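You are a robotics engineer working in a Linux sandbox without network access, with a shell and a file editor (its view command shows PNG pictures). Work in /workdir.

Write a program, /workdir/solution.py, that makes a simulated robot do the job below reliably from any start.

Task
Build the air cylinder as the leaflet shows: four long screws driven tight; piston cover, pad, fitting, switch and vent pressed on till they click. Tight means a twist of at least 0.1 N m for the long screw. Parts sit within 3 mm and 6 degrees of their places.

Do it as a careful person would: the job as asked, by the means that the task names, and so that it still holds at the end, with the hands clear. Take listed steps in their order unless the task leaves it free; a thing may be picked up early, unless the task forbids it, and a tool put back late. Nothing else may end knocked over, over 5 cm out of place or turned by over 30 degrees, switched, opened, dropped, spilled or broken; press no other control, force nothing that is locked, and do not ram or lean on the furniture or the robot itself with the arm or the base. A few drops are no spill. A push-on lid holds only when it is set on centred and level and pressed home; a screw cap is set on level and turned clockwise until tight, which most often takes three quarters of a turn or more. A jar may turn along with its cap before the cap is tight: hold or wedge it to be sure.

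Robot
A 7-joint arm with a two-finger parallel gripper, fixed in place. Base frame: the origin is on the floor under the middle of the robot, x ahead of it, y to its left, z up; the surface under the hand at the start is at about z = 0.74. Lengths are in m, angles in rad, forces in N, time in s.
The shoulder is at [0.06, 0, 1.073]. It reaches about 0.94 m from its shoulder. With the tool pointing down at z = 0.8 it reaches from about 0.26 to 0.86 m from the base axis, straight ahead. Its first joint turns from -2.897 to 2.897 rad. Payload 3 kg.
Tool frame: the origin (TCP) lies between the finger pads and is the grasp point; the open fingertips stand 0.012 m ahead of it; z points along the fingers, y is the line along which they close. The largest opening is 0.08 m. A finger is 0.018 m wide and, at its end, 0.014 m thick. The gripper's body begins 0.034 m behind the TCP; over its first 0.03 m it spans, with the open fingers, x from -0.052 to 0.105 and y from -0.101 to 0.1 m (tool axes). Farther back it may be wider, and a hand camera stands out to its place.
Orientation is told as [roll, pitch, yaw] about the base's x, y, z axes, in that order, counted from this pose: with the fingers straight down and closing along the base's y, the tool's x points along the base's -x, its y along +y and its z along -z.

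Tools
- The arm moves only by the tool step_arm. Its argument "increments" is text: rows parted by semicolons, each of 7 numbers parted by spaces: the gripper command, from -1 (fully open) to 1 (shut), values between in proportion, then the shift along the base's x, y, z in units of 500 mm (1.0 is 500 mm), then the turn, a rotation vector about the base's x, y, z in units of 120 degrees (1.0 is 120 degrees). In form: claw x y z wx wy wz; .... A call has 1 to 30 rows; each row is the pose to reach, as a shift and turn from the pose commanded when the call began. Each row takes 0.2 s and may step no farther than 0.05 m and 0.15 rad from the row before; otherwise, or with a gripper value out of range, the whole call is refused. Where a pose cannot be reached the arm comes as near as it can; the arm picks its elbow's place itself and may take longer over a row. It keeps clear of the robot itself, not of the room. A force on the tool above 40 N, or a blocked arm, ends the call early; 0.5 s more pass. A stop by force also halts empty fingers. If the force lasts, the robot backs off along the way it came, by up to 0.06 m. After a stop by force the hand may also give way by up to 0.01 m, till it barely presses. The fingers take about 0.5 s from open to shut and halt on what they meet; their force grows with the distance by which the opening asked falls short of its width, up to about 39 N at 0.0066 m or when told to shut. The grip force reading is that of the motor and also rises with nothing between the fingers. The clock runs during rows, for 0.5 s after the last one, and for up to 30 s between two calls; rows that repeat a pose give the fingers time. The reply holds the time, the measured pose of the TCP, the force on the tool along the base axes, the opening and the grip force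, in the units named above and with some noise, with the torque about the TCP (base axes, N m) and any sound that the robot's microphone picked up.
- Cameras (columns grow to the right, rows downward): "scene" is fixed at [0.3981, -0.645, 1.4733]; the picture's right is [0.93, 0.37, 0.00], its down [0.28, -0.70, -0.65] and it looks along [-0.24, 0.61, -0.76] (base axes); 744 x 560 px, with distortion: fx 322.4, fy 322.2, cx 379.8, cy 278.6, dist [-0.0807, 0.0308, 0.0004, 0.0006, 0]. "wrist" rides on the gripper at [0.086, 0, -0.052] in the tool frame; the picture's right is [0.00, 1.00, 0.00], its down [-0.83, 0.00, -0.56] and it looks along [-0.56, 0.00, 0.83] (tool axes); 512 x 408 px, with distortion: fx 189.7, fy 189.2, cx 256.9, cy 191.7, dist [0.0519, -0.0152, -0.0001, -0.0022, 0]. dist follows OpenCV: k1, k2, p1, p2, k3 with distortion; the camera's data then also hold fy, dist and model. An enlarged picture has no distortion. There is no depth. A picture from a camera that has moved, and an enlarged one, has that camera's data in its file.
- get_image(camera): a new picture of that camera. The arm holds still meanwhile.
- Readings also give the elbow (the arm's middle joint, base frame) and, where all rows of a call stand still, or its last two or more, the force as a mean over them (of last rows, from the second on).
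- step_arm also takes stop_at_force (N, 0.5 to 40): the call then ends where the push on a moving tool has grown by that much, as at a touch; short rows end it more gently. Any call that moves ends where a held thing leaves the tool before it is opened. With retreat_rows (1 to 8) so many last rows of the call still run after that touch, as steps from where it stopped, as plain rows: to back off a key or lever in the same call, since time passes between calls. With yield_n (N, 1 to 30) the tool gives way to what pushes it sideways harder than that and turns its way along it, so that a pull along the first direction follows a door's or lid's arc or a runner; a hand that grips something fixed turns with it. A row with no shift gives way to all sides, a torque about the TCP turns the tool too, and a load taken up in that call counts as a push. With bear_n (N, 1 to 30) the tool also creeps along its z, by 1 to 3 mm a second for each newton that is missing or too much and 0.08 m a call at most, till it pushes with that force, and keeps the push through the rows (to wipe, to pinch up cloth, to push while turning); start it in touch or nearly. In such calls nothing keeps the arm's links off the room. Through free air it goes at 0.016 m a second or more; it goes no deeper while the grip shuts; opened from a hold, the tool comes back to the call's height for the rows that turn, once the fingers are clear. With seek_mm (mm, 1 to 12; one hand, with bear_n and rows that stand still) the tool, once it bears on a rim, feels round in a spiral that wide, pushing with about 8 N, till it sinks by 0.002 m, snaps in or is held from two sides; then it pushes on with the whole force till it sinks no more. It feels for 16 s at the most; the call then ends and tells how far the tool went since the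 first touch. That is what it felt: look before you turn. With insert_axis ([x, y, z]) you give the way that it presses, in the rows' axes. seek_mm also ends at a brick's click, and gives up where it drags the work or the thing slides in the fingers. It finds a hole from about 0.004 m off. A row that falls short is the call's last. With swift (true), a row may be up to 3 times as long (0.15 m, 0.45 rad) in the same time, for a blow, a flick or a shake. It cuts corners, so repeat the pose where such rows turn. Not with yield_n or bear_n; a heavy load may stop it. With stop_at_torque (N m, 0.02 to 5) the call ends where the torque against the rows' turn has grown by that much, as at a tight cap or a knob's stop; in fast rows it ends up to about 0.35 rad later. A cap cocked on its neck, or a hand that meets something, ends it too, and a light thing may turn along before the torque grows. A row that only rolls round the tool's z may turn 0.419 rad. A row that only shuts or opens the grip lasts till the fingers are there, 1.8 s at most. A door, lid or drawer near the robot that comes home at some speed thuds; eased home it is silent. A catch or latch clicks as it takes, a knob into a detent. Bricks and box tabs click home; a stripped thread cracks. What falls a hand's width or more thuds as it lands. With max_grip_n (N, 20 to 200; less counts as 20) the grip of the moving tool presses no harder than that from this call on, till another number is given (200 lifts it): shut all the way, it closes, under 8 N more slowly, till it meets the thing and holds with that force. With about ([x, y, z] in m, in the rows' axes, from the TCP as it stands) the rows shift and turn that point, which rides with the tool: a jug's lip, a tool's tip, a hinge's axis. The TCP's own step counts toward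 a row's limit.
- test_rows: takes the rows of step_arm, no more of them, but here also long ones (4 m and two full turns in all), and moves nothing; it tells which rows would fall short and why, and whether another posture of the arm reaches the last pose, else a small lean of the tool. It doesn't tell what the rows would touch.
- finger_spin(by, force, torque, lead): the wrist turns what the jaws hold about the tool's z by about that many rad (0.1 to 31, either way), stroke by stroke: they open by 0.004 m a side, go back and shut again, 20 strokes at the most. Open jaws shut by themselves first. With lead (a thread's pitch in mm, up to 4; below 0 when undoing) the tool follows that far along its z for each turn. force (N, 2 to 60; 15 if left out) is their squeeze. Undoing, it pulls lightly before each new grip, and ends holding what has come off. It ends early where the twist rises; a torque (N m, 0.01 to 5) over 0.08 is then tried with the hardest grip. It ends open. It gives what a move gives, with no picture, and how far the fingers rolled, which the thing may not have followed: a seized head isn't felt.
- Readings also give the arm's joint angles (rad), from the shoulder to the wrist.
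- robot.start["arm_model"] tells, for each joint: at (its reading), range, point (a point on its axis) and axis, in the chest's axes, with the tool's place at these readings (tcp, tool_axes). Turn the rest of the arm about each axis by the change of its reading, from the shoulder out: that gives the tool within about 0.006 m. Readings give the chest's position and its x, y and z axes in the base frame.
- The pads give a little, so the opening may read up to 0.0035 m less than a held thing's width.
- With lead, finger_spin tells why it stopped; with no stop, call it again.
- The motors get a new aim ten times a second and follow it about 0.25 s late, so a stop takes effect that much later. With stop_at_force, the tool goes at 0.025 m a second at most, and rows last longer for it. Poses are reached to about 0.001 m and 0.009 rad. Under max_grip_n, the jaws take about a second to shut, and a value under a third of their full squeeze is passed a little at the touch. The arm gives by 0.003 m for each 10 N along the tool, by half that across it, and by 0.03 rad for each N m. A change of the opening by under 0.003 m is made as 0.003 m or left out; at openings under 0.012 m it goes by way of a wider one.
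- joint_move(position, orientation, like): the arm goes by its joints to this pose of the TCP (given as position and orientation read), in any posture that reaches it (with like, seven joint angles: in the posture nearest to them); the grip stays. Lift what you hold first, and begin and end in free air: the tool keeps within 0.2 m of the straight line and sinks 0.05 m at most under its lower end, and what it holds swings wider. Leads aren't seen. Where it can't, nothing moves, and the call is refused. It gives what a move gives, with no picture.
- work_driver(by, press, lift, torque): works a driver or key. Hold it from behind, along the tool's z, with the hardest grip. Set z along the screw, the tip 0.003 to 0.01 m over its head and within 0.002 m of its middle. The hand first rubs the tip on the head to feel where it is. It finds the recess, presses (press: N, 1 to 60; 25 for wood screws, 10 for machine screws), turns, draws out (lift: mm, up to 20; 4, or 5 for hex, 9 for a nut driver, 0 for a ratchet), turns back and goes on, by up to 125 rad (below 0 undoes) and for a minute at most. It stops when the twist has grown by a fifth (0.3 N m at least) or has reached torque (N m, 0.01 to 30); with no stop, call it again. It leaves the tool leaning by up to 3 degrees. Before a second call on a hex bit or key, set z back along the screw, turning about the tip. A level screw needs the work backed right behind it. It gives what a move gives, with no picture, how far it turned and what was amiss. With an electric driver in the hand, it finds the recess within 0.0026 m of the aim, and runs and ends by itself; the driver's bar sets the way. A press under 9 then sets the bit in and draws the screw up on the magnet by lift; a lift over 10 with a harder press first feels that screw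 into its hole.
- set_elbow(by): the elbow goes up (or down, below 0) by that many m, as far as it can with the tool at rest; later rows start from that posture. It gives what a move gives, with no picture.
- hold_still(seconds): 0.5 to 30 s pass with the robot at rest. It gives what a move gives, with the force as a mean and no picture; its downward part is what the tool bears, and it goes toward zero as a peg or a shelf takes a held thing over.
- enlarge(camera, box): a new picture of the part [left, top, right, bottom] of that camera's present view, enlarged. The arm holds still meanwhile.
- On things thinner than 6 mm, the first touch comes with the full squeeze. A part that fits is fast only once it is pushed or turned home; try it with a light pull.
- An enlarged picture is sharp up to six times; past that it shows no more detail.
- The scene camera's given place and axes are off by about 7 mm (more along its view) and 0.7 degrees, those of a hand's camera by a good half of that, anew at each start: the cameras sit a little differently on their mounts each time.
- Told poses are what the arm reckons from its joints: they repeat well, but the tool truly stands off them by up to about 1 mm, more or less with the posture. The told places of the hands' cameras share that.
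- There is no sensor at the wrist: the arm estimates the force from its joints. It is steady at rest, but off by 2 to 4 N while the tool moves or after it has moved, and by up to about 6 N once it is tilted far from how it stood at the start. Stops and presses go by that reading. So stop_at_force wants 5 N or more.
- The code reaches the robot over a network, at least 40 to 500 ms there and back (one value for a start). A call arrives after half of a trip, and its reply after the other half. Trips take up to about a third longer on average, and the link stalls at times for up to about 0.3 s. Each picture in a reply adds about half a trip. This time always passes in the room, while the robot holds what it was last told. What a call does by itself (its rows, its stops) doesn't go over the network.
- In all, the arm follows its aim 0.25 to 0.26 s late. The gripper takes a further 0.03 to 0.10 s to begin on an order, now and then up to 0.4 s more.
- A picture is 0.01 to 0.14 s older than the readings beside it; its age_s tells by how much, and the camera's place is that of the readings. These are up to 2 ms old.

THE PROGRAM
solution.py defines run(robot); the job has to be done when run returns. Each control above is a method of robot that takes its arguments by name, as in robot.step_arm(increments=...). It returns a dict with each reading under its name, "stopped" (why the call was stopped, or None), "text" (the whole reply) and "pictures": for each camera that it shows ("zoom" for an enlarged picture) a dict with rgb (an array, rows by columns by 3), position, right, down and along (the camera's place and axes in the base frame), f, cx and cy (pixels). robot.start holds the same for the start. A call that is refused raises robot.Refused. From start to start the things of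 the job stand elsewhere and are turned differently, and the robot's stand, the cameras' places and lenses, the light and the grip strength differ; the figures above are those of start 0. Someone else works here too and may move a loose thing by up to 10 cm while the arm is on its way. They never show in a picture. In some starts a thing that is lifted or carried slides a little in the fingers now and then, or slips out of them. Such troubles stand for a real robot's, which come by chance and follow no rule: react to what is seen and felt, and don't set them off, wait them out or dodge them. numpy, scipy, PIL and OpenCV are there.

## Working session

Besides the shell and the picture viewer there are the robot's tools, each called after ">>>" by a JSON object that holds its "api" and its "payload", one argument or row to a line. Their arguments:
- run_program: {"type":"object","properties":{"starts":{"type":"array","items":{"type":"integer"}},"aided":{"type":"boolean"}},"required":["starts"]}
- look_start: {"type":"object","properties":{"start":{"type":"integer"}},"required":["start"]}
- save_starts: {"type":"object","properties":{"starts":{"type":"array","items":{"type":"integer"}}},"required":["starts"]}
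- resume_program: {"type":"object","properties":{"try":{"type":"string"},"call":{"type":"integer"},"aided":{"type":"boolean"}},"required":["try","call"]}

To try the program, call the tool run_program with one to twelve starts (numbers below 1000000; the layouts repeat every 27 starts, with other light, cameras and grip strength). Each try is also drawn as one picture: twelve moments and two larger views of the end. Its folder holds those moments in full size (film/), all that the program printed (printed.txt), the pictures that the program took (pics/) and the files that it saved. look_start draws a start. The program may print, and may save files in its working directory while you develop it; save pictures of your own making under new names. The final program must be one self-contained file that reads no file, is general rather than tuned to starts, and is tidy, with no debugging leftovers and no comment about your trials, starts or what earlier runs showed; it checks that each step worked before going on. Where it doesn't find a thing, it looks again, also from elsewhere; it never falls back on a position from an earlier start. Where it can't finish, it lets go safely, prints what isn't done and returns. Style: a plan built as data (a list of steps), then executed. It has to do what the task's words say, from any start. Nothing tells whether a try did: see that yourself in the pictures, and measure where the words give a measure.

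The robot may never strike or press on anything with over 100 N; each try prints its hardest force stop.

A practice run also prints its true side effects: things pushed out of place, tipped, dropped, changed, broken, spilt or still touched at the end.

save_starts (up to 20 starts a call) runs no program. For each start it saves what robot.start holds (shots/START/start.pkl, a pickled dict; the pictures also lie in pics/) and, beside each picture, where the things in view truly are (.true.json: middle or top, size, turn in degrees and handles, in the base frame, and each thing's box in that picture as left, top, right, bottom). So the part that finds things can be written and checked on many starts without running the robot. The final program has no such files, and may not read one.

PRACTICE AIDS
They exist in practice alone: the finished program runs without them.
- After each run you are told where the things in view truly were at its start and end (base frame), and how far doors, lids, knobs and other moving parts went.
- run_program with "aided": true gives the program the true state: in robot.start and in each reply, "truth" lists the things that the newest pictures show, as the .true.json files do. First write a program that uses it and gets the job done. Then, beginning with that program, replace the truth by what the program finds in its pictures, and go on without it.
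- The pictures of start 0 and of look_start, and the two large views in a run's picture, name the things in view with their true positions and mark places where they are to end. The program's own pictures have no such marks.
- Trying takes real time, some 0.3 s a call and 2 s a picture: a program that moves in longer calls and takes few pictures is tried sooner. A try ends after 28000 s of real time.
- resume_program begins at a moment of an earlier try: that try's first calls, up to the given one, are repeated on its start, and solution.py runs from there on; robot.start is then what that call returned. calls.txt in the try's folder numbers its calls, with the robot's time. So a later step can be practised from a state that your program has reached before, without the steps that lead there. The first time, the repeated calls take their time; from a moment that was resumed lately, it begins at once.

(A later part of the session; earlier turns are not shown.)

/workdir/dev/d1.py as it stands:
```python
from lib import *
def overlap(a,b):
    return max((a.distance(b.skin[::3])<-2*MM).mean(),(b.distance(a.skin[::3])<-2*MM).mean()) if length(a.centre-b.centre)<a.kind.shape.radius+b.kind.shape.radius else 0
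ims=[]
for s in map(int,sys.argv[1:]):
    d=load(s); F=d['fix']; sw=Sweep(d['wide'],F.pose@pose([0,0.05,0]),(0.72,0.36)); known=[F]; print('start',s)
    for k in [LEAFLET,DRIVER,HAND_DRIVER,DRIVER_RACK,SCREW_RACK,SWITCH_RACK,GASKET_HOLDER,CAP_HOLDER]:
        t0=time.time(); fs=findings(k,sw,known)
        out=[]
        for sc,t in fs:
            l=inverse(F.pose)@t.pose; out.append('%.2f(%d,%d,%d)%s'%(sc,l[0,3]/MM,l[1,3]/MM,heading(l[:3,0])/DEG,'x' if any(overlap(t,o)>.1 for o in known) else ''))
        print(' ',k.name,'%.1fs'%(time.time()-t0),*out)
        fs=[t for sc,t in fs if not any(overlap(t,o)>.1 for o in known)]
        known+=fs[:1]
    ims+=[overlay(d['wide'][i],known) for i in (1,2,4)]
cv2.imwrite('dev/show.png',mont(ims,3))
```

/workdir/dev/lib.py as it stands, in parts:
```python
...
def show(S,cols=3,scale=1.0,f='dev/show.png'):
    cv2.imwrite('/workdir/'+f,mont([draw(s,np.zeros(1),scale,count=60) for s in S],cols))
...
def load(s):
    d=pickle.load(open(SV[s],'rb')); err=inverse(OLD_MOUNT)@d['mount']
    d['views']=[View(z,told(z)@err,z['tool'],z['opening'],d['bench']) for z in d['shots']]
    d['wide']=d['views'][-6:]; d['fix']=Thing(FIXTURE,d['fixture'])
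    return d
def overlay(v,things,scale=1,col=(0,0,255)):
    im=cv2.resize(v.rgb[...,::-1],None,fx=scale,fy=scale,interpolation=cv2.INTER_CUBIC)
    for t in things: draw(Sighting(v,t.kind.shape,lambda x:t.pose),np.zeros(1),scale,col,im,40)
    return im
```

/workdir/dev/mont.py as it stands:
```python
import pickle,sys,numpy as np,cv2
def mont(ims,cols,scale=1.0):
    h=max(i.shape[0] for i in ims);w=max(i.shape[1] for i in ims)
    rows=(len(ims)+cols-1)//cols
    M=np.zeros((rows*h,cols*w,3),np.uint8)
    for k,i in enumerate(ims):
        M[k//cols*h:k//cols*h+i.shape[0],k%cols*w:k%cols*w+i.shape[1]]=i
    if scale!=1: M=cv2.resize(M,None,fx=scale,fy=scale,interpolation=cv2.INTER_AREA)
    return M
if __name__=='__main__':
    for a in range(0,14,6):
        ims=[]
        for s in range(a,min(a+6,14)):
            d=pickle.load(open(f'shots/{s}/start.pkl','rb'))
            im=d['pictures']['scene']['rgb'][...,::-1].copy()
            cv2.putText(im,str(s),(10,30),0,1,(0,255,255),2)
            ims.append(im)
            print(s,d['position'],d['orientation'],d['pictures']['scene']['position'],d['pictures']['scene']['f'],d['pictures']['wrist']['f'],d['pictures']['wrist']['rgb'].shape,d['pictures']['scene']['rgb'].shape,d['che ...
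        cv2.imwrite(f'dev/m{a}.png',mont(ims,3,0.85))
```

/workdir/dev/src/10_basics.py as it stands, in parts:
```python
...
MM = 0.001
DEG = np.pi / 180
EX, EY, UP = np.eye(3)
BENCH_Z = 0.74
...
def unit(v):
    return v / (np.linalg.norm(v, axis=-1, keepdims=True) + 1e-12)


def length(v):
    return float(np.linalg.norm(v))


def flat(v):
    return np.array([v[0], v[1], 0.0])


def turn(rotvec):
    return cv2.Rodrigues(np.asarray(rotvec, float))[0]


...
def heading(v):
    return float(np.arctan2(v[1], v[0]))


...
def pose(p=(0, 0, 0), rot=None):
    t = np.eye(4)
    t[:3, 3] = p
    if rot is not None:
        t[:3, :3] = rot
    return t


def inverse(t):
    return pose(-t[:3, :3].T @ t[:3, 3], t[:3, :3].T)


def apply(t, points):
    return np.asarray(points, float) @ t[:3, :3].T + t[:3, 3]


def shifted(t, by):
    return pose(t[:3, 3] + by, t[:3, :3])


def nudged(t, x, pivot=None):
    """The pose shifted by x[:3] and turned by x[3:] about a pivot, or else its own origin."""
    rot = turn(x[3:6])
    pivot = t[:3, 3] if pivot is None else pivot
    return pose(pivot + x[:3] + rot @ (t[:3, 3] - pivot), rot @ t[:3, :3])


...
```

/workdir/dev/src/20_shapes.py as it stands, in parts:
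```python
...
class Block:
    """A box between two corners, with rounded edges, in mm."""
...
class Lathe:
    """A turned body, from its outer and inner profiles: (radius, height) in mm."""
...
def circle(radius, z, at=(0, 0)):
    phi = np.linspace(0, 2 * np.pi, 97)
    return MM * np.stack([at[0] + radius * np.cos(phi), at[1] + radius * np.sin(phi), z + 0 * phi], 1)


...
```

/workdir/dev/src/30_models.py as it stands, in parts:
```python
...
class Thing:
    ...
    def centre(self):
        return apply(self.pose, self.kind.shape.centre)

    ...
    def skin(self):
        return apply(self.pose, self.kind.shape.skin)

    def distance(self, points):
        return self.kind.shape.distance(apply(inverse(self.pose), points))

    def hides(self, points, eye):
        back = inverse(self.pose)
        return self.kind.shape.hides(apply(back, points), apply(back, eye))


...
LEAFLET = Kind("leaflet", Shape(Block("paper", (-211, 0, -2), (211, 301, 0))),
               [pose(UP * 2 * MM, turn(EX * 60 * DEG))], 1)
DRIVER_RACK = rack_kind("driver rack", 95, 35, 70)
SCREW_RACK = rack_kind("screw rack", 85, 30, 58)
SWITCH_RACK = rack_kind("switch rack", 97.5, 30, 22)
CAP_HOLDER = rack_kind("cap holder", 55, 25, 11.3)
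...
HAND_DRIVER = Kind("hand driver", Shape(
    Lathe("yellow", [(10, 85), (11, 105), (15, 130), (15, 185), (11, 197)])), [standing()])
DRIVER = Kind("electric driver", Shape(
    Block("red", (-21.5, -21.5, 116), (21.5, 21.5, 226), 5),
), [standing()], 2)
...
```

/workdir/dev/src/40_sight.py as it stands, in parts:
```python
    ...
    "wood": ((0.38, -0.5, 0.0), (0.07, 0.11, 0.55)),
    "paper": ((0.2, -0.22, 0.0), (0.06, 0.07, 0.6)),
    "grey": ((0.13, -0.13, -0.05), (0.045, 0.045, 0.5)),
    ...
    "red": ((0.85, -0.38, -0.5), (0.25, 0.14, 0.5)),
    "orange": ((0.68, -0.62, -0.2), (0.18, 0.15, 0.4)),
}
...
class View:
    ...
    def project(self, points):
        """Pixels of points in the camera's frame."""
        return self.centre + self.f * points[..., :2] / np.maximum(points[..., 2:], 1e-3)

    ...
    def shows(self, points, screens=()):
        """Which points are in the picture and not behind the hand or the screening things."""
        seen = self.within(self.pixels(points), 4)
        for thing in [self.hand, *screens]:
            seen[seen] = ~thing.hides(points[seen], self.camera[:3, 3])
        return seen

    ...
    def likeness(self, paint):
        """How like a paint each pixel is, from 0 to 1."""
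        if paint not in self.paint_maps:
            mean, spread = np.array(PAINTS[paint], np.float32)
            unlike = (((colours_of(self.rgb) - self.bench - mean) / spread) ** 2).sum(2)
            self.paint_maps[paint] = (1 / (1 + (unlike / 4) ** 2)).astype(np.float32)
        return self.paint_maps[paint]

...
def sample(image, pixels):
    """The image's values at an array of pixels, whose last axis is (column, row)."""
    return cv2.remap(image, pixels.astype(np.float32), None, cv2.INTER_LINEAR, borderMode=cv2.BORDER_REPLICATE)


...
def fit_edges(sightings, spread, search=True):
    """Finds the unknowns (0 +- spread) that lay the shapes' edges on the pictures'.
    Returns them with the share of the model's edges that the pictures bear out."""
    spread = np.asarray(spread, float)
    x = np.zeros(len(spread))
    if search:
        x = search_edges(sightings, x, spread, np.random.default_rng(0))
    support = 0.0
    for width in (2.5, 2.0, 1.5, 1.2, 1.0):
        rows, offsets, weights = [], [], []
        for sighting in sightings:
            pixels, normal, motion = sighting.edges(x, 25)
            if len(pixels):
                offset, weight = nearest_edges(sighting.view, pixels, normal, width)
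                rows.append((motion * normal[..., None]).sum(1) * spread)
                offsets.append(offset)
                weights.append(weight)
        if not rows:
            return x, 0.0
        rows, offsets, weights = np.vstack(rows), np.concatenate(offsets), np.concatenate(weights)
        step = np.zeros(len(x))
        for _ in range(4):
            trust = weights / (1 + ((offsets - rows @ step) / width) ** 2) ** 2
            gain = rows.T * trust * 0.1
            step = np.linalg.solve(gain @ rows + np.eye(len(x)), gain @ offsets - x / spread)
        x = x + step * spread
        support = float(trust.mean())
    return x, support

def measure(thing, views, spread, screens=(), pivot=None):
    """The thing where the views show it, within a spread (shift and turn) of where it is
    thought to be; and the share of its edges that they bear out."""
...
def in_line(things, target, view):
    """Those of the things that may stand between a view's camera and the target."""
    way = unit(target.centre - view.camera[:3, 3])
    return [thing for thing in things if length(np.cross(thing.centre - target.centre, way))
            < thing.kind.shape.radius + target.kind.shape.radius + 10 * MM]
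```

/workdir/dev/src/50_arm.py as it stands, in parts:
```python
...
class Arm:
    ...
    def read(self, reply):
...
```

View /workdir/dev/show.png

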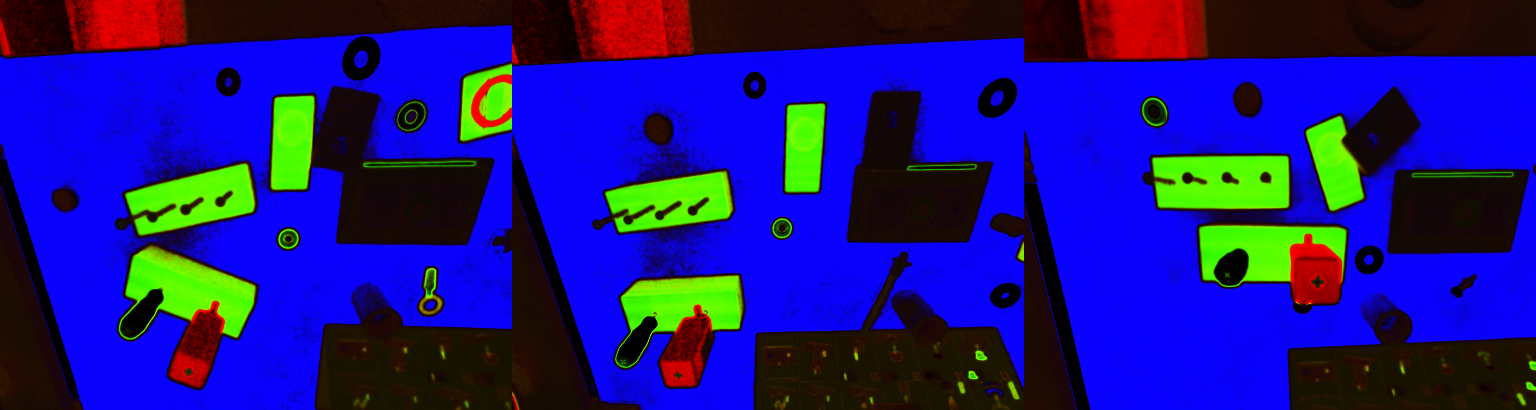

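```bash
cd /workdir; cat > dev/src/45_finding.py <<'E'

# ---------------------------------------------------------------- finding things by their paints

@lru_cache
def probes(kind):
    """Points on a kind's skin, by paint, and points just off it, where the ground should show."""
    shape, rng = kind.shape, np.random.default_rng(0)
    on = {str(paint): rng.permutation(shape.skin[shape.paints == paint])[:120] for paint in np.unique(shape.paints)}
    around = shape.skin[rng.integers(len(shape.skin), size=4000)] + 6 * MM * unit(rng.normal(size=(4000, 3)))
    return on, around[shape.distance(around) > 4 * MM][:400]


def grounds(kind):
    return ("bench",) if "wood" in kind.shape.paints else ("bench", "wood")


def blend_scores(scores):
    """High only where all the scores are high."""
    return np.exp(np.mean([np.log(score + 0.03) for score in scores], 0))


class PaintTest:
    """Tells how well the colours in some views bear out poses near that of a thing."""

    def __init__(self, thing, views, screens):
        on, around = probes(thing.kind)
        self.groups = {paints: [] for paints in [*((paint,) for paint in on), grounds(thing.kind)]}
        for view in views:
            eye, near = view.camera[:3, 3], in_line(screens, thing, view)
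            for paints, points in zip(self.groups, [*on.values(), around]):
                far = apply(thing.pose, points)
                if points is around:
                    far = eye + (far - eye) * (eye[2] - BENCH_Z) / np.maximum(eye[2] - far[:, 2:], 0.02)
                seen = ~thing.hides(far, eye) & view.shows(far, near)
                if seen.any():
                    self.groups[paints].append((view, points[seen]))
        counts = [sum(len(points) for _, points in group) for group in self.groups.values()]
        self.shown = sum(counts[:-1]) / sum(len(points) for points in on.values())

    def scores(self, poses):
        means = []
        for paints, group in self.groups.items():
            total, count = np.zeros(len(poses)), 4
            for view, points in group:
                seen = inverse(view.camera) @ np.array(poses)
                pixels = view.project(points @ seen[:, :3, :3].transpose(0, 2, 1) + seen[:, None, :3, 3])
                total += np.max([sample(view.likeness(paint), pixels) for paint in paints], 0).sum(1)
                count += len(points)
            means.append(total / count)
        return blend_scores(means)


def slide_to_fit(thing, views, screens, shift):
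    """The thing slid and turned on the bench till its paints fit best."""
    rng = np.random.default_rng(0)
    for scale in shift * np.array([1, 0.6, 0.35, 0.2]):
        spread = scale * np.array([1, 1, 0, 0, 0, 1 / thing.kind.shape.radius])
        poses = [nudged(thing.pose, x, thing.centre) for x in np.vstack([np.zeros(6), rng.normal(size=(80, 6)) * spread])]
        thing = Thing(thing.kind, poses[PaintTest(thing, views, screens).scores(poses).argmax()])
    return thing


class Sweep:
    """The paints in some views, laid on level grids about a pose on the bench."""
    CELL, LEVEL = 2.5 * MM, 6 * MM

    def __init__(self, views, middle, reach):
        self.views, self.layers = views, {}
        self.count = np.ceil(2 * np.array(reach) / self.CELL).astype(int)
        self.corner = middle @ pose([-reach[0], -reach[1], 0])

    def layer(self, paint, level):
        """The mean likeness to a paint over the views; for paint None, how many views there are."""
        if (paint, level) not in self.layers:
            total = 0
            for view in self.views:
                t = inverse(view.camera) @ shifted(self.corner, UP * level * self.LEVEL)
                lens = np.array([[view.f, 0, view.centre[0]], [0, view.f, view.centre[1]], [0, 0, 1]])
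                image = view.clear * (view.likeness(paint) if paint else 1)
                total = total + cv2.warpPerspective(image, lens @ (t[:3, [0, 1, 3]] * [self.CELL, self.CELL, 1]),
                                                    tuple(self.count), flags=cv2.INTER_LINEAR | cv2.WARP_INVERSE_MAP)
            self.layers[paint, level] = (total + 0.01) / (self.layer(None, level) + 0.1) if paint else total
        return self.layers[paint, level]

    def mean_over(self, paints, points, stride):
        """For each place on the grid: the paints' mean likeness at points that are counted from it."""
        nx, ny = self.count
        total = np.zeros((ny, nx), np.float32)[::stride, ::stride].copy()
        for x, y, level in np.round(points / [self.CELL, self.CELL, self.LEVEL]).astype(int):
            for paint in paints:
                part = self.layer(paint, level)[max(y, y % stride)::stride, max(x, x % stride)::stride]
                room = total[max(0, -(y // stride)):, max(0, -(x // stride)):]
                rows, columns = np.minimum(part.shape, room.shape)
                room[:rows, :columns] += part[:rows, :columns]
        return total / max(len(points), 1)

    def guesses(self, kind):
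        """The places where a thing of a kind may be, by its paints alone; the likeliest first."""
        on, around = probes(kind)
        peaks = []
        for rest in kind.rests:
            rest = shifted(rest, -flat(apply(rest, kind.shape.centre)))
            ground = apply(rest, around)
            ground = ground[(ground[:, 2] > 0) & ~Thing(kind, rest).hides(ground - UP, UP * 9)]
            groups = [([paint], apply(rest, points[:60 // len(on)])) for paint, points in on.items()]
            groups.append((grounds(kind), ground[:30]))
            extent = np.linalg.norm(apply(rest, kind.shape.skin)[:, :2], axis=1).max()
            stride = max(1, round(extent / 12 / self.CELL))
            folds = kind.folds if rest[2, 2] > 0.9 else 1
            for yaw in np.arange(0, 2 * np.pi / folds, np.clip(8 * MM / extent, 0.1, 0.3)) if folds else [0]:
                spin = pose(rot=turn(UP * yaw))
                score = blend_scores([self.mean_over(paints, apply(spin, points), stride) for paints, points in groups])
                tops = (score >= cv2.dilate(score, np.ones((7, 7)))) & (score > 0.22)
                peaks += [(score[row, column], np.array([column, row, 0]) * stride * self.CELL, spin @ rest)
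                          for row, column in np.argwhere(tops)]
        peaks.sort(key=lambda peak: -peak[0])
        return (Thing(kind, self.corner @ shifted(rest, place)) for _, place, rest in peaks[:1500])


def alike(a, b):
    """Whether two poses of a thing lie so near that fitting leads from one to the other."""
    axis = 0 if a.kind.folds else 2
    agree = a.pose[:3, axis] @ b.pose[:3, axis]
    return (length(a.centre - b.centre) < 6 * MM + 0.5 * a.kind.shape.radius
            and (abs(agree) if a.kind.folds == 2 else agree) > 0.8)


def clash(a, b):
    """Whether two things would take up the same room."""
    if length(a.centre - b.centre) > a.kind.shape.radius + b.kind.shape.radius:
        return False
    a, b = sorted([a, b], key=lambda thing: thing.kind.shape.radius)
    return (b.distance(a.skin[::3]) < 0).mean() > 0.3


def resting_spread(kind, shift):
    return [shift, shift, kind.rise, kind.lean, kind.lean, min(0.15, 1.5 * shift / kind.shape.radius)]


def findings(kind, sweep, known, count=3):
    """The likeliest places of things of a kind beside the known ones, each as (score, thing)."""
    guesses = []
    for guess in sweep.guesses(kind):
        if not any(alike(guess, other) for other in guesses) and not any(clash(guess, other) for other in known):
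            guesses.append(guess)
            if len(guesses) == 3 * count:
                break
    slid = []
    for guess in guesses:
        views = [view for view in sweep.views if view.shows(guess.skin[::7]).mean() > 0.15]
        guess = slide_to_fit(guess, views, known, 2 * MM + 0.1 * kind.shape.radius)
        slid.append((PaintTest(guess, views, known).scores([guess.pose])[0], guess, views))
    found = []
    for _, guess, views in sorted(slid, key=lambda entry: -entry[0])[:count]:
        thing, support = measure(guess, views, resting_spread(kind, 3 * MM), known)
        found.append((support * PaintTest(thing, views, known).scores([thing.pose])[0], thing))
    return sorted(found, key=lambda finding: -finding[0])

E
python3 - <<'E'
p='dev/src/40_sight.py'; s=open(p).read()
s=s.replace('''    "orange": (''','''    "scarlet": ((1.13, -0.25, -0.7), (0.17, 0.08, 0.5)),
    "lemon": ((0.44, -1.4, 0.0), (0.1, 0.3, 0.5)),
    "orange": (''')
s=s.replace('''"paper": ((0.2, -0.22, 0.0), (0.06, 0.07, 0.6))''','''"paper": ((0.19, -0.2, 0.25), (0.05, 0.06, 0.5))''')
s=s.replace("    return x, support\n\ndef measure","    return x, support\n\n\ndef measure")
open(p,'w').write(s)
p='dev/src/30_models.py'; s=open(p).read()
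s=s.replace('Lathe("yellow", [(10, 85)','Lathe("lemon", [(10, 85)').replace('Block("red", (-21.5','Block("scarlet", (-21.5')
open(p,'w').write(s)
p='dev/d1.py'; s=open(p).read()
s=s.replace("overlap(t,o)>.1","clash(t,o)")
open(p,'w').write(s)
E
python3 dev/d1.py 22 4 26
```

```text
start 22
  leaflet 0.5s
  electric driver 0.9s 0.20(270,148,157) 0.16(276,141,127) 0.10(469,-199,177)
  hand driver 0.8s 0.21(347,112,3) 0.21(345,110,-1) 0.07(384,147,-20)
  driver rack 0.8s 0.18(-275,-4,168) 0.13(230,-22,13) 0.10(-313,10,159)
  screw rack 0.7s 0.10(197,-66,61) 0.09(245,145,6) 0.08(256,139,85)
  switch rack 0.7s 0.14(278,130,163) 0.09(-138,-59,153) 0.08(242,114,93)
  gasket holder 0.7s 0.47(-69,-115,12) 0.16(171,-49,-170)x 0.15(173,-48,12)x
  cap holder 0.6s 0.12(262,8,102) 0.11(244,175,66) 0.10(171,-45,118)
start 4
  leaflet 0.4s
  electric driver 0.9s 0.28(219,53,7) 0.26(218,53,93) 0.25(215,52,-7)
  hand driver 0.8s 0.34(301,48,-6) 0.32(300,50,6) 0.04(-343,-13,-11)
  driver rack 0.7s 0.17(-306,7,171) 0.07(-390,24,163) 0.06(-371,55,124)
  screw rack 0.6s 0.19(420,-39,179) 0.10(-199,-15,158) 0.07(374,-20,122)
  switch rack 0.7s 0.21(368,-39,179) 0.12(-218,-3,162) 0.09(177,28,82)
  gasket holder 0.8s 0.46(-144,-42,23) 0.22(-150,-40,113) 0.08(190,-89,-1)
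  cap holder 0.7s 0.17(294,-44,179)x 0.10(162,-32,129) 0.07(186,38,-164)
start 26
  leaflet 0.4s
  electric driver 0.9s 0.23(315,155,178) 0.19(310,149,117) 0.16(486,-205,177)
  hand driver 0.7s 0.28(396,160,4) 0.12(376,141,0) 0.10(392,126,-5)
  driver rack 0.8s 0.24(370,-5,7) 0.19(-270,61,-1) 0.11(-333,61,161)
  screw rack 0.6s 0.21(-300,52,-2) 0.21(-254,48,179) 0.10(-372,37,25)
  switch rack 0.7s 0.41(-272,54,0) 0.15(168,-32,87) 0.11(-179,-33,105)
  gasket holder 0.7s 0.25(173,-50,88) 0.19(174,-100,88) 0.16(168,-99,62)
  cap holder 0.6s 0.66(164,-75,90)x 0.23(194,-105,-1) 0.16(164,-104,-178)
```

View /workdir/dev/show.png

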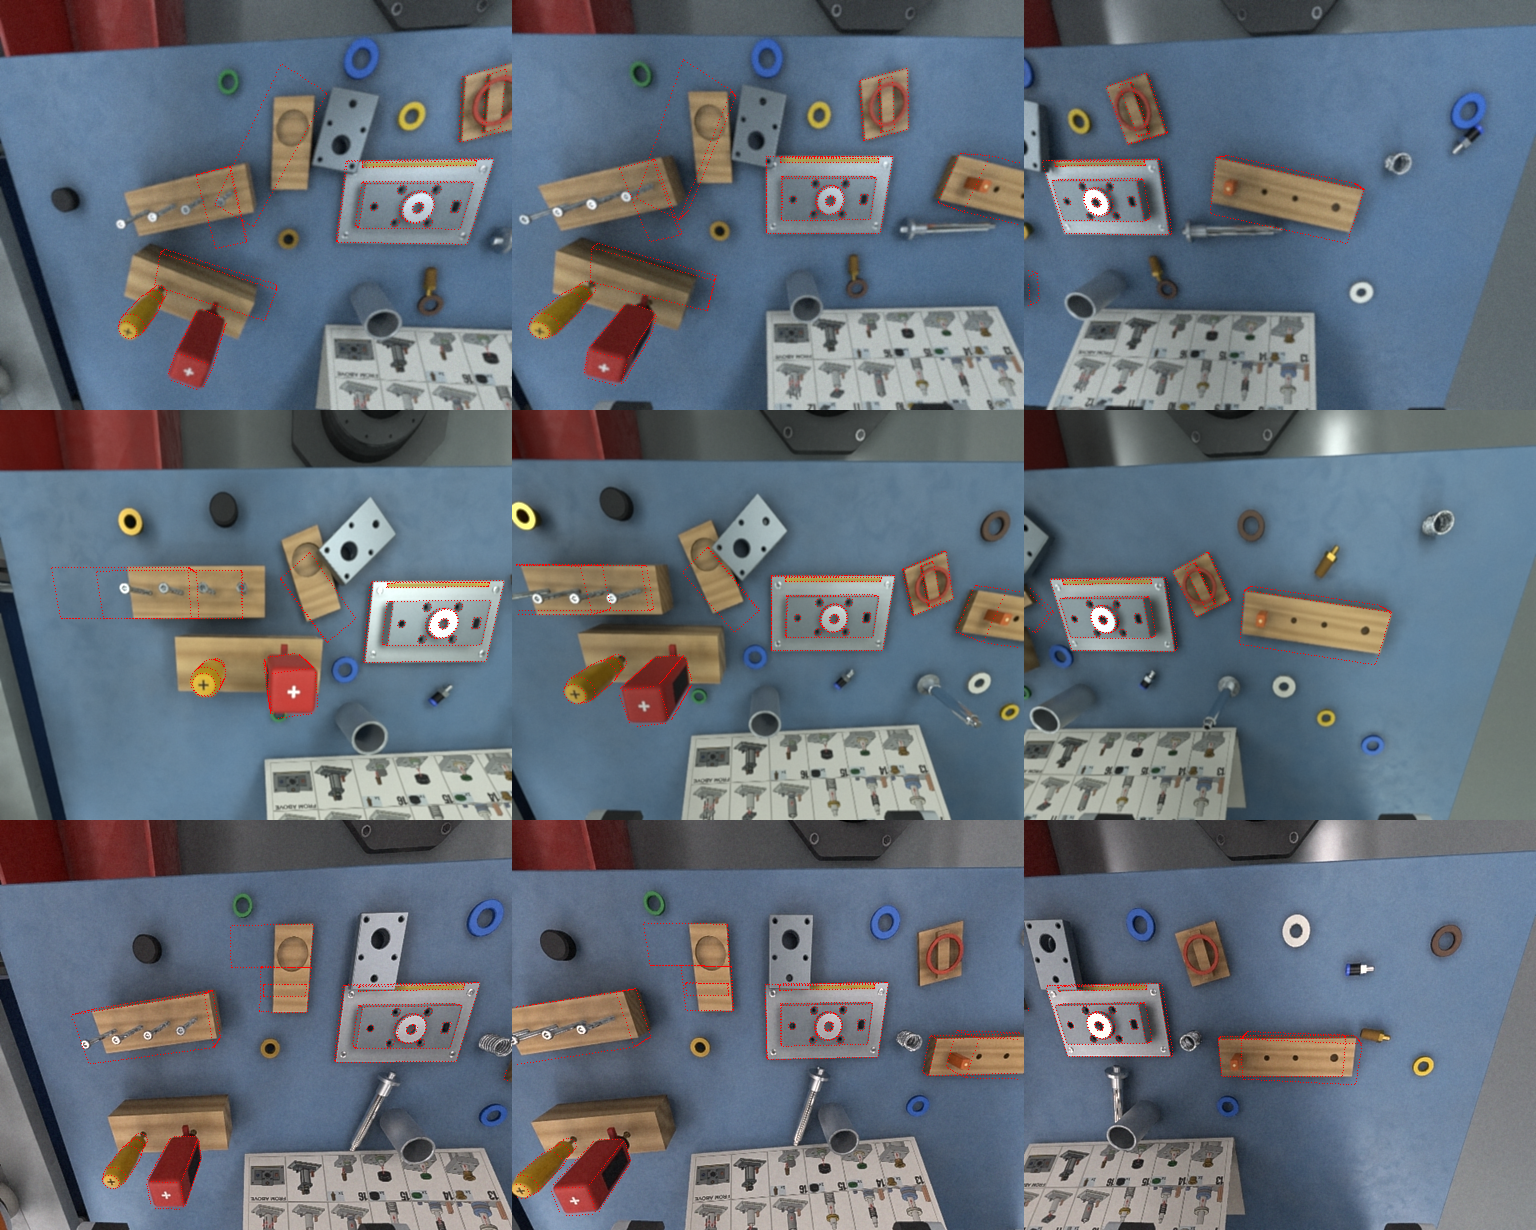

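```bash
cd /workdir; cat > dev/t.py <<'E'
from lib import *
d=load(4); F=d['fix']; W=d['wide']; ims=[]; T=[]
sw=Sweep(W,F.pose@pose([0,0.05,0]),(0.72,0.36))
for k,p,y in [(SCREW_RACK,(.33,-.04),0),(DRIVER_RACK,(.26,.052),0),(SWITCH_RACK,(-.29,0),170),(CAP_HOLDER,(.18,-.06),110),(LEAFLET,(0,.2),0)]:
    t=Thing(k,F.pose@pose([*p,0],turn(UP*y*DEG))@k.rests[0])
    t=slide_to_fit(t,W,[F],.012); a=PaintTest(t,W,[F]).scores([t.pose])
    t,s=measure(t,W,resting_spread(k,4*MM),[F]); l=inverse(F.pose)@t.pose
    print(k.name,a,PaintTest(t,W,[F]).scores([t.pose]),'%.2f'%s,np.round(l[:3,3]/MM),heading(l[:3,0])/DEG); T.append(t)
    for i,g in zip(range(6),sw.guesses(k)): l=inverse(F.pose)@g.pose; print('   ',np.round(l[:2,3]/MM),round(heading(l[:3,0])/DEG),end='')
    print()
ims=[overlay(v,T) for v in W[:5:2]]+[cv2.resize((np.dstack([sw.layer('bench',l),sw.layer('wood',l),sw.layer('paper',l)])*255).astype(np.uint8),(512,256)) for l in (0,5,10)]
cv2.imwrite('dev/show.png',mont(ims,3))
E
python3 dev/t.py
```

```text
screw rack [0.5185] [0.5098] 0.48 [306. -39.   0.] 0.1406478676964119
    [-315.    5.] 172    [-307.    5.] 166    [-210.  -10.] 160    [-232.   -3.] 172    [-232.   -3.] 166    [-217.  -10.] 155
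driver rack [0.5194] [0.4322] 0.68 [261.  50.   0.] -1.2583816349961112
    [-390.   42.] 149    [-382.   42.] 143    [-352.   28.] 155    [-352.   35.] 149    [-382.   35.] 155    [-322.   12.] 166
switch rack [0.6748] [0.6432] 0.60 [-304.    8.    1.] 171.97867285684552
    [-307.    5.] 178    [-307.   12.] 0    [-322.   27.] 11    [-307.   20.] 6    [-292.    5.] 172    [-262.  -10.] 166
cap holder [0.6075] [0.5864] 0.18 [164. -35.  -0.] 127.6880397946624
    [-350.    5.] 174    [-370.   25.] 23    [-320.    0.] 174    [-365.    5.] 167    [-370.   20.] 15    [-340.   20.] 15
leaflet [0.7715] [0.7541] 0.71 [ 28. 207.   3.] 2.60208813365846
```

View /workdir/dev/show.png

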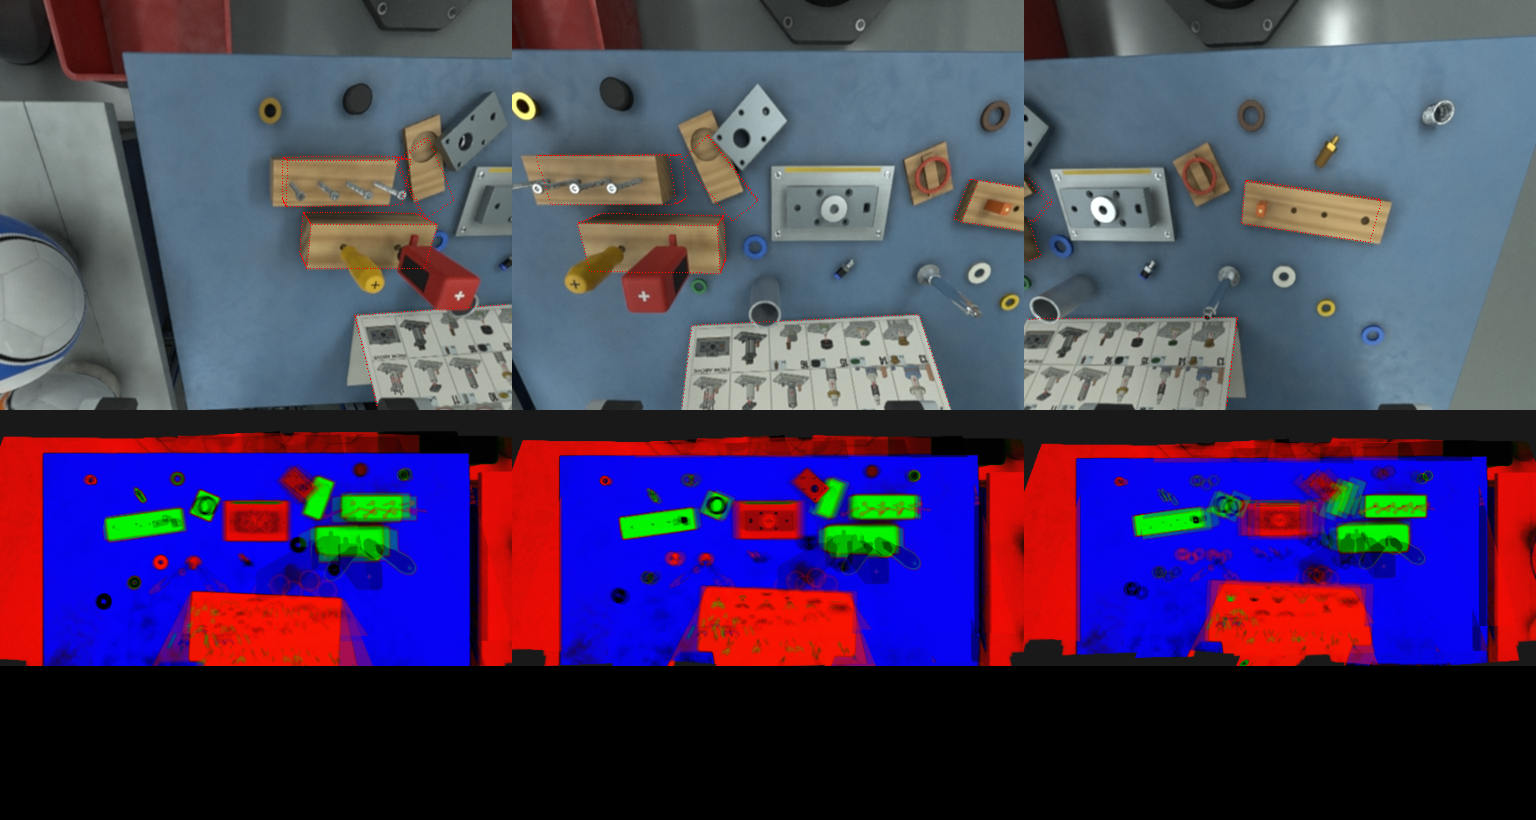

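```bash
cd /workdir; cat > dev/t.py <<'E'
from lib import *
d=load(4); F=d['fix']; W=d['wide']; ims=[]; T=[]
k=SCREW_RACK
t=Thing(k,F.pose@pose([.325,-.039,0])); P=PaintTest(t,W,[F])
for paints,g in P.groups.items():
    print(paints,[len(p) for v,p in g])
    for dx in (-.02,-.01,0,.01,.02):
        print(dx,[round(float(sample(v.likeness(paints[0]),v.pixels(apply(t.pose@pose([dx,0,0]),p))[None]).mean()),2) for v,p in g])
for v in W[:3]:
    im=v.rgb[...,::-1].copy()
    for c,(paints,g) in zip([(0,255,0),(0,0,255)],P.groups.items()):
        for vv,p in g:
            if vv is v:
                for q in v.pixels(apply(t.pose,p)): cv2.circle(im,tuple(q.astype(int)),1,c,-1)
    ims.append(im)
cv2.imwrite('dev/show.png',mont(ims,3))
E
python3 dev/t.py
```

```text
('wood',) [70, 31, 66, 6]
-0.02 [0.74, 0.69, 0.59, 0.1]
-0.01 [0.78, 0.83, 0.66, 0.17]
0 [0.72, 0.84, 0.72, 0.35]
0.01 [0.65, 0.78, 0.71, 0.55]
0.02 [0.62, 0.66, 0.69, 0.59]
('bench',) [161, 189, 160, 21]
-0.02 [0.24, 0.43, 0.42, 0.44]
-0.01 [0.23, 0.39, 0.38, 0.38]
0 [0.31, 0.32, 0.32, 0.17]
0.01 [0.35, 0.28, 0.3, 0.04]
0.02 [0.38, 0.31, 0.33, 0.03]
```

View /workdir/dev/show.png

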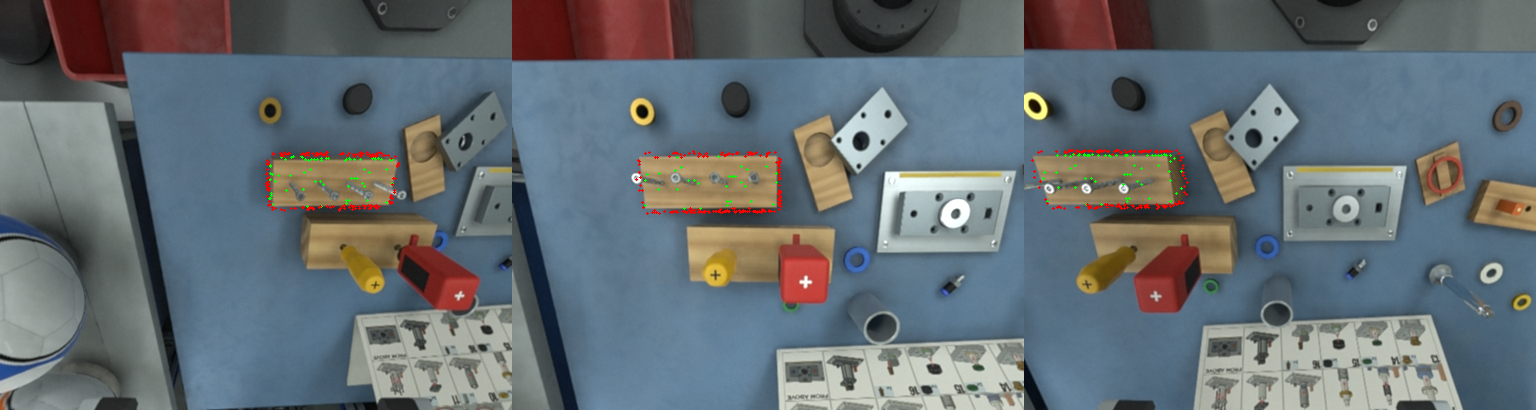

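```bash
cd /workdir; python3 - <<'E'
p='dev/src/45_finding.py'; s=open(p).read()
s=s.replace('''"""Points on a kind's skin, by paint, and points just off it, where the ground should show."""''','''"""Points on a kind's skin, by paint, and points just off it, where its paints should not show."""''')
s=s.replace('''size=4000)] + 6 * MM * unit(rng.normal(size=(4000, 3)))
    return on, around[shape.distance(around) > 4 * MM][:400]''','''size=4000)] + gap * unit(rng.normal(size=(4000, 3)))
    return on, around[shape.distance(around) > 0.7 * gap][:400]''')
s=s.replace('''    shape, rng = kind.shape, np.random.default_rng(0)
''','''    shape, rng = kind.shape, np.random.default_rng(0)
    gap = 6 * MM + 0.06 * shape.radius
''')
s=s.replace('''def grounds(kind):
    return ("bench",) if "wood" in kind.shape.paints else ("bench", "wood")


def blend_scores(scores):
    """High only where all the scores are high."""
    return np.exp(np.mean([np.log(score + 0.03) for score in scores], 0))
''','''def paint_score(on, around):
    """High only where each paint shows on the thing and none of them around it."""
    return np.sqrt(np.exp(np.mean([np.log(mean + 0.03) for mean in on], 0)) * np.maximum(1 - around, 0))
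''')
s=s.replace('''        self.groups = {paints: [] for paints in [*((paint,) for paint in on), grounds(thing.kind)]}
''','''        self.groups = [([paint], []) for paint in on] + [(list(on), [])]
''')
s=s.replace("for paints, points in zip(self.groups, [*on.values(), around]):","for (_, group), points in zip(self.groups, [*on.values(), around]):")
s=s.replace("self.groups[paints].append((view, points[seen]))","group.append((view, points[seen]))")
s=s.replace("for group in self.groups.values()]","for _, group in self.groups]")
s=s.replace("for paints, group in self.groups.items():","for paints, group in self.groups:")
s=s.replace("return blend_scores(means)","return paint_score(means[:-1], means[-1])")
s=s.replace("groups.append((grounds(kind), ground[:30]))","groups.append((list(on), ground[:30]))")
s=s.replace('''                score = blend_scores([self.mean_over(paints, apply(spin, points), stride) for paints, points in groups])
''','''                means = [self.mean_over(paints, apply(spin, points), stride) for paints, points in groups]
                score = paint_score(means[:-1], means[-1])
''')
s=s.replace("(score > 0.22)","(score > 0.35)")
open(p,'w').write(s)
p='dev/src/30_models.py'; s=open(p).read()
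s=s.replace('97.5, 30, 22','105, 30, 22')
open(p,'w').write(s)
E
python3 dev/d1.py 22 4 26
```

```text
start 22
  leaflet 1.1s 0.54(-119,196,0) 0.12(-219,76,-46) 0.09(593,138,-108)
  electric driver 0.6s 0.20(274,140,105) 0.13(459,-201,0) 0.10(474,-200,-1)
  hand driver 0.6s 0.22(349,115,-17) 0.20(350,117,-6) 0.07(344,141,-1)
  driver rack 0.8s 0.60(310,129,-21) 0.32(309,-2,11) 0.22(-274,0,168)
  screw rack 0.7s 0.60(301,-9,11) 0.36(322,-4,-168) 0.27(-292,-2,168)
  switch rack 0.7s 0.50(-275,-5,168) 0.19(232,-25,17) 0.18(243,-21,15)
  gasket holder 0.8s 0.55(-69,-115,12) 0.17(165,-53,69) 0.15(173,-106,79)
  cap holder 0.6s 0.58(165,-75,89) 0.58(165,-75,89) 0.56(165,-75,90)
start 4
  leaflet 0.9s 0.15(3,186,-7) 0.02(-591,28,58) 0.02(-577,23,78)
  electric driver 0.6s 0.30(218,53,3) 0.18(213,49,143) 0.16(530,-193,2)
  hand driver 0.5s 0.35(301,48,-7) 0.07(316,-58,5) 0.07(-356,-13,17)
  driver rack 0.8s 0.64(261,50,-1) 0.26(334,-34,0) 0.18(-308,7,171)
  screw rack 0.6s 0.63(324,-39,0) 0.21(-328,10,172) 0.19(-292,6,172)
  switch rack 0.7s 0.55(-312,8,171) 0.18(250,-39,1) 0.15(-219,-10,165)
  gasket holder 0.8s 0.54(-144,-42,23) 0.15(168,-42,90) 0.15(167,-44,87)
  cap holder 0.7s 0.56(174,-63,110) 0.56(174,-63,110) 0.17(192,-27,17)
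start 26
  leaflet 0.8s 0.19(596,212,-97) 0.09(-587,132,95) 0.07(-576,87,79)
  electric driver 0.6s 0.26(311,153,109) 0.21(479,-207,87) 0.21(483,-207,177)
  hand driver 0.6s 0.30(396,159,4) 0.13(378,142,0) 0.10(430,190,-24)
  driver rack 0.7s 0.79(355,156,3) 0.34(366,-5,7) 0.26(-288,62,178)
  screw rack 0.6s 0.71(356,-11,7) 0.23(-299,52,-2) 0.21(-310,48,0)
  switch rack 0.6s 0.75(-279,55,0) 0.18(367,168,15) 0.15(232,-36,16)
  gasket holder 0.7s 0.56(-160,-90,13) 0.28(174,-50,89) 0.19(170,-105,78)
  cap holder 0.7s 0.76(164,-75,89) 0.75(164,-75,89) 0.74(164,-75,90)
```

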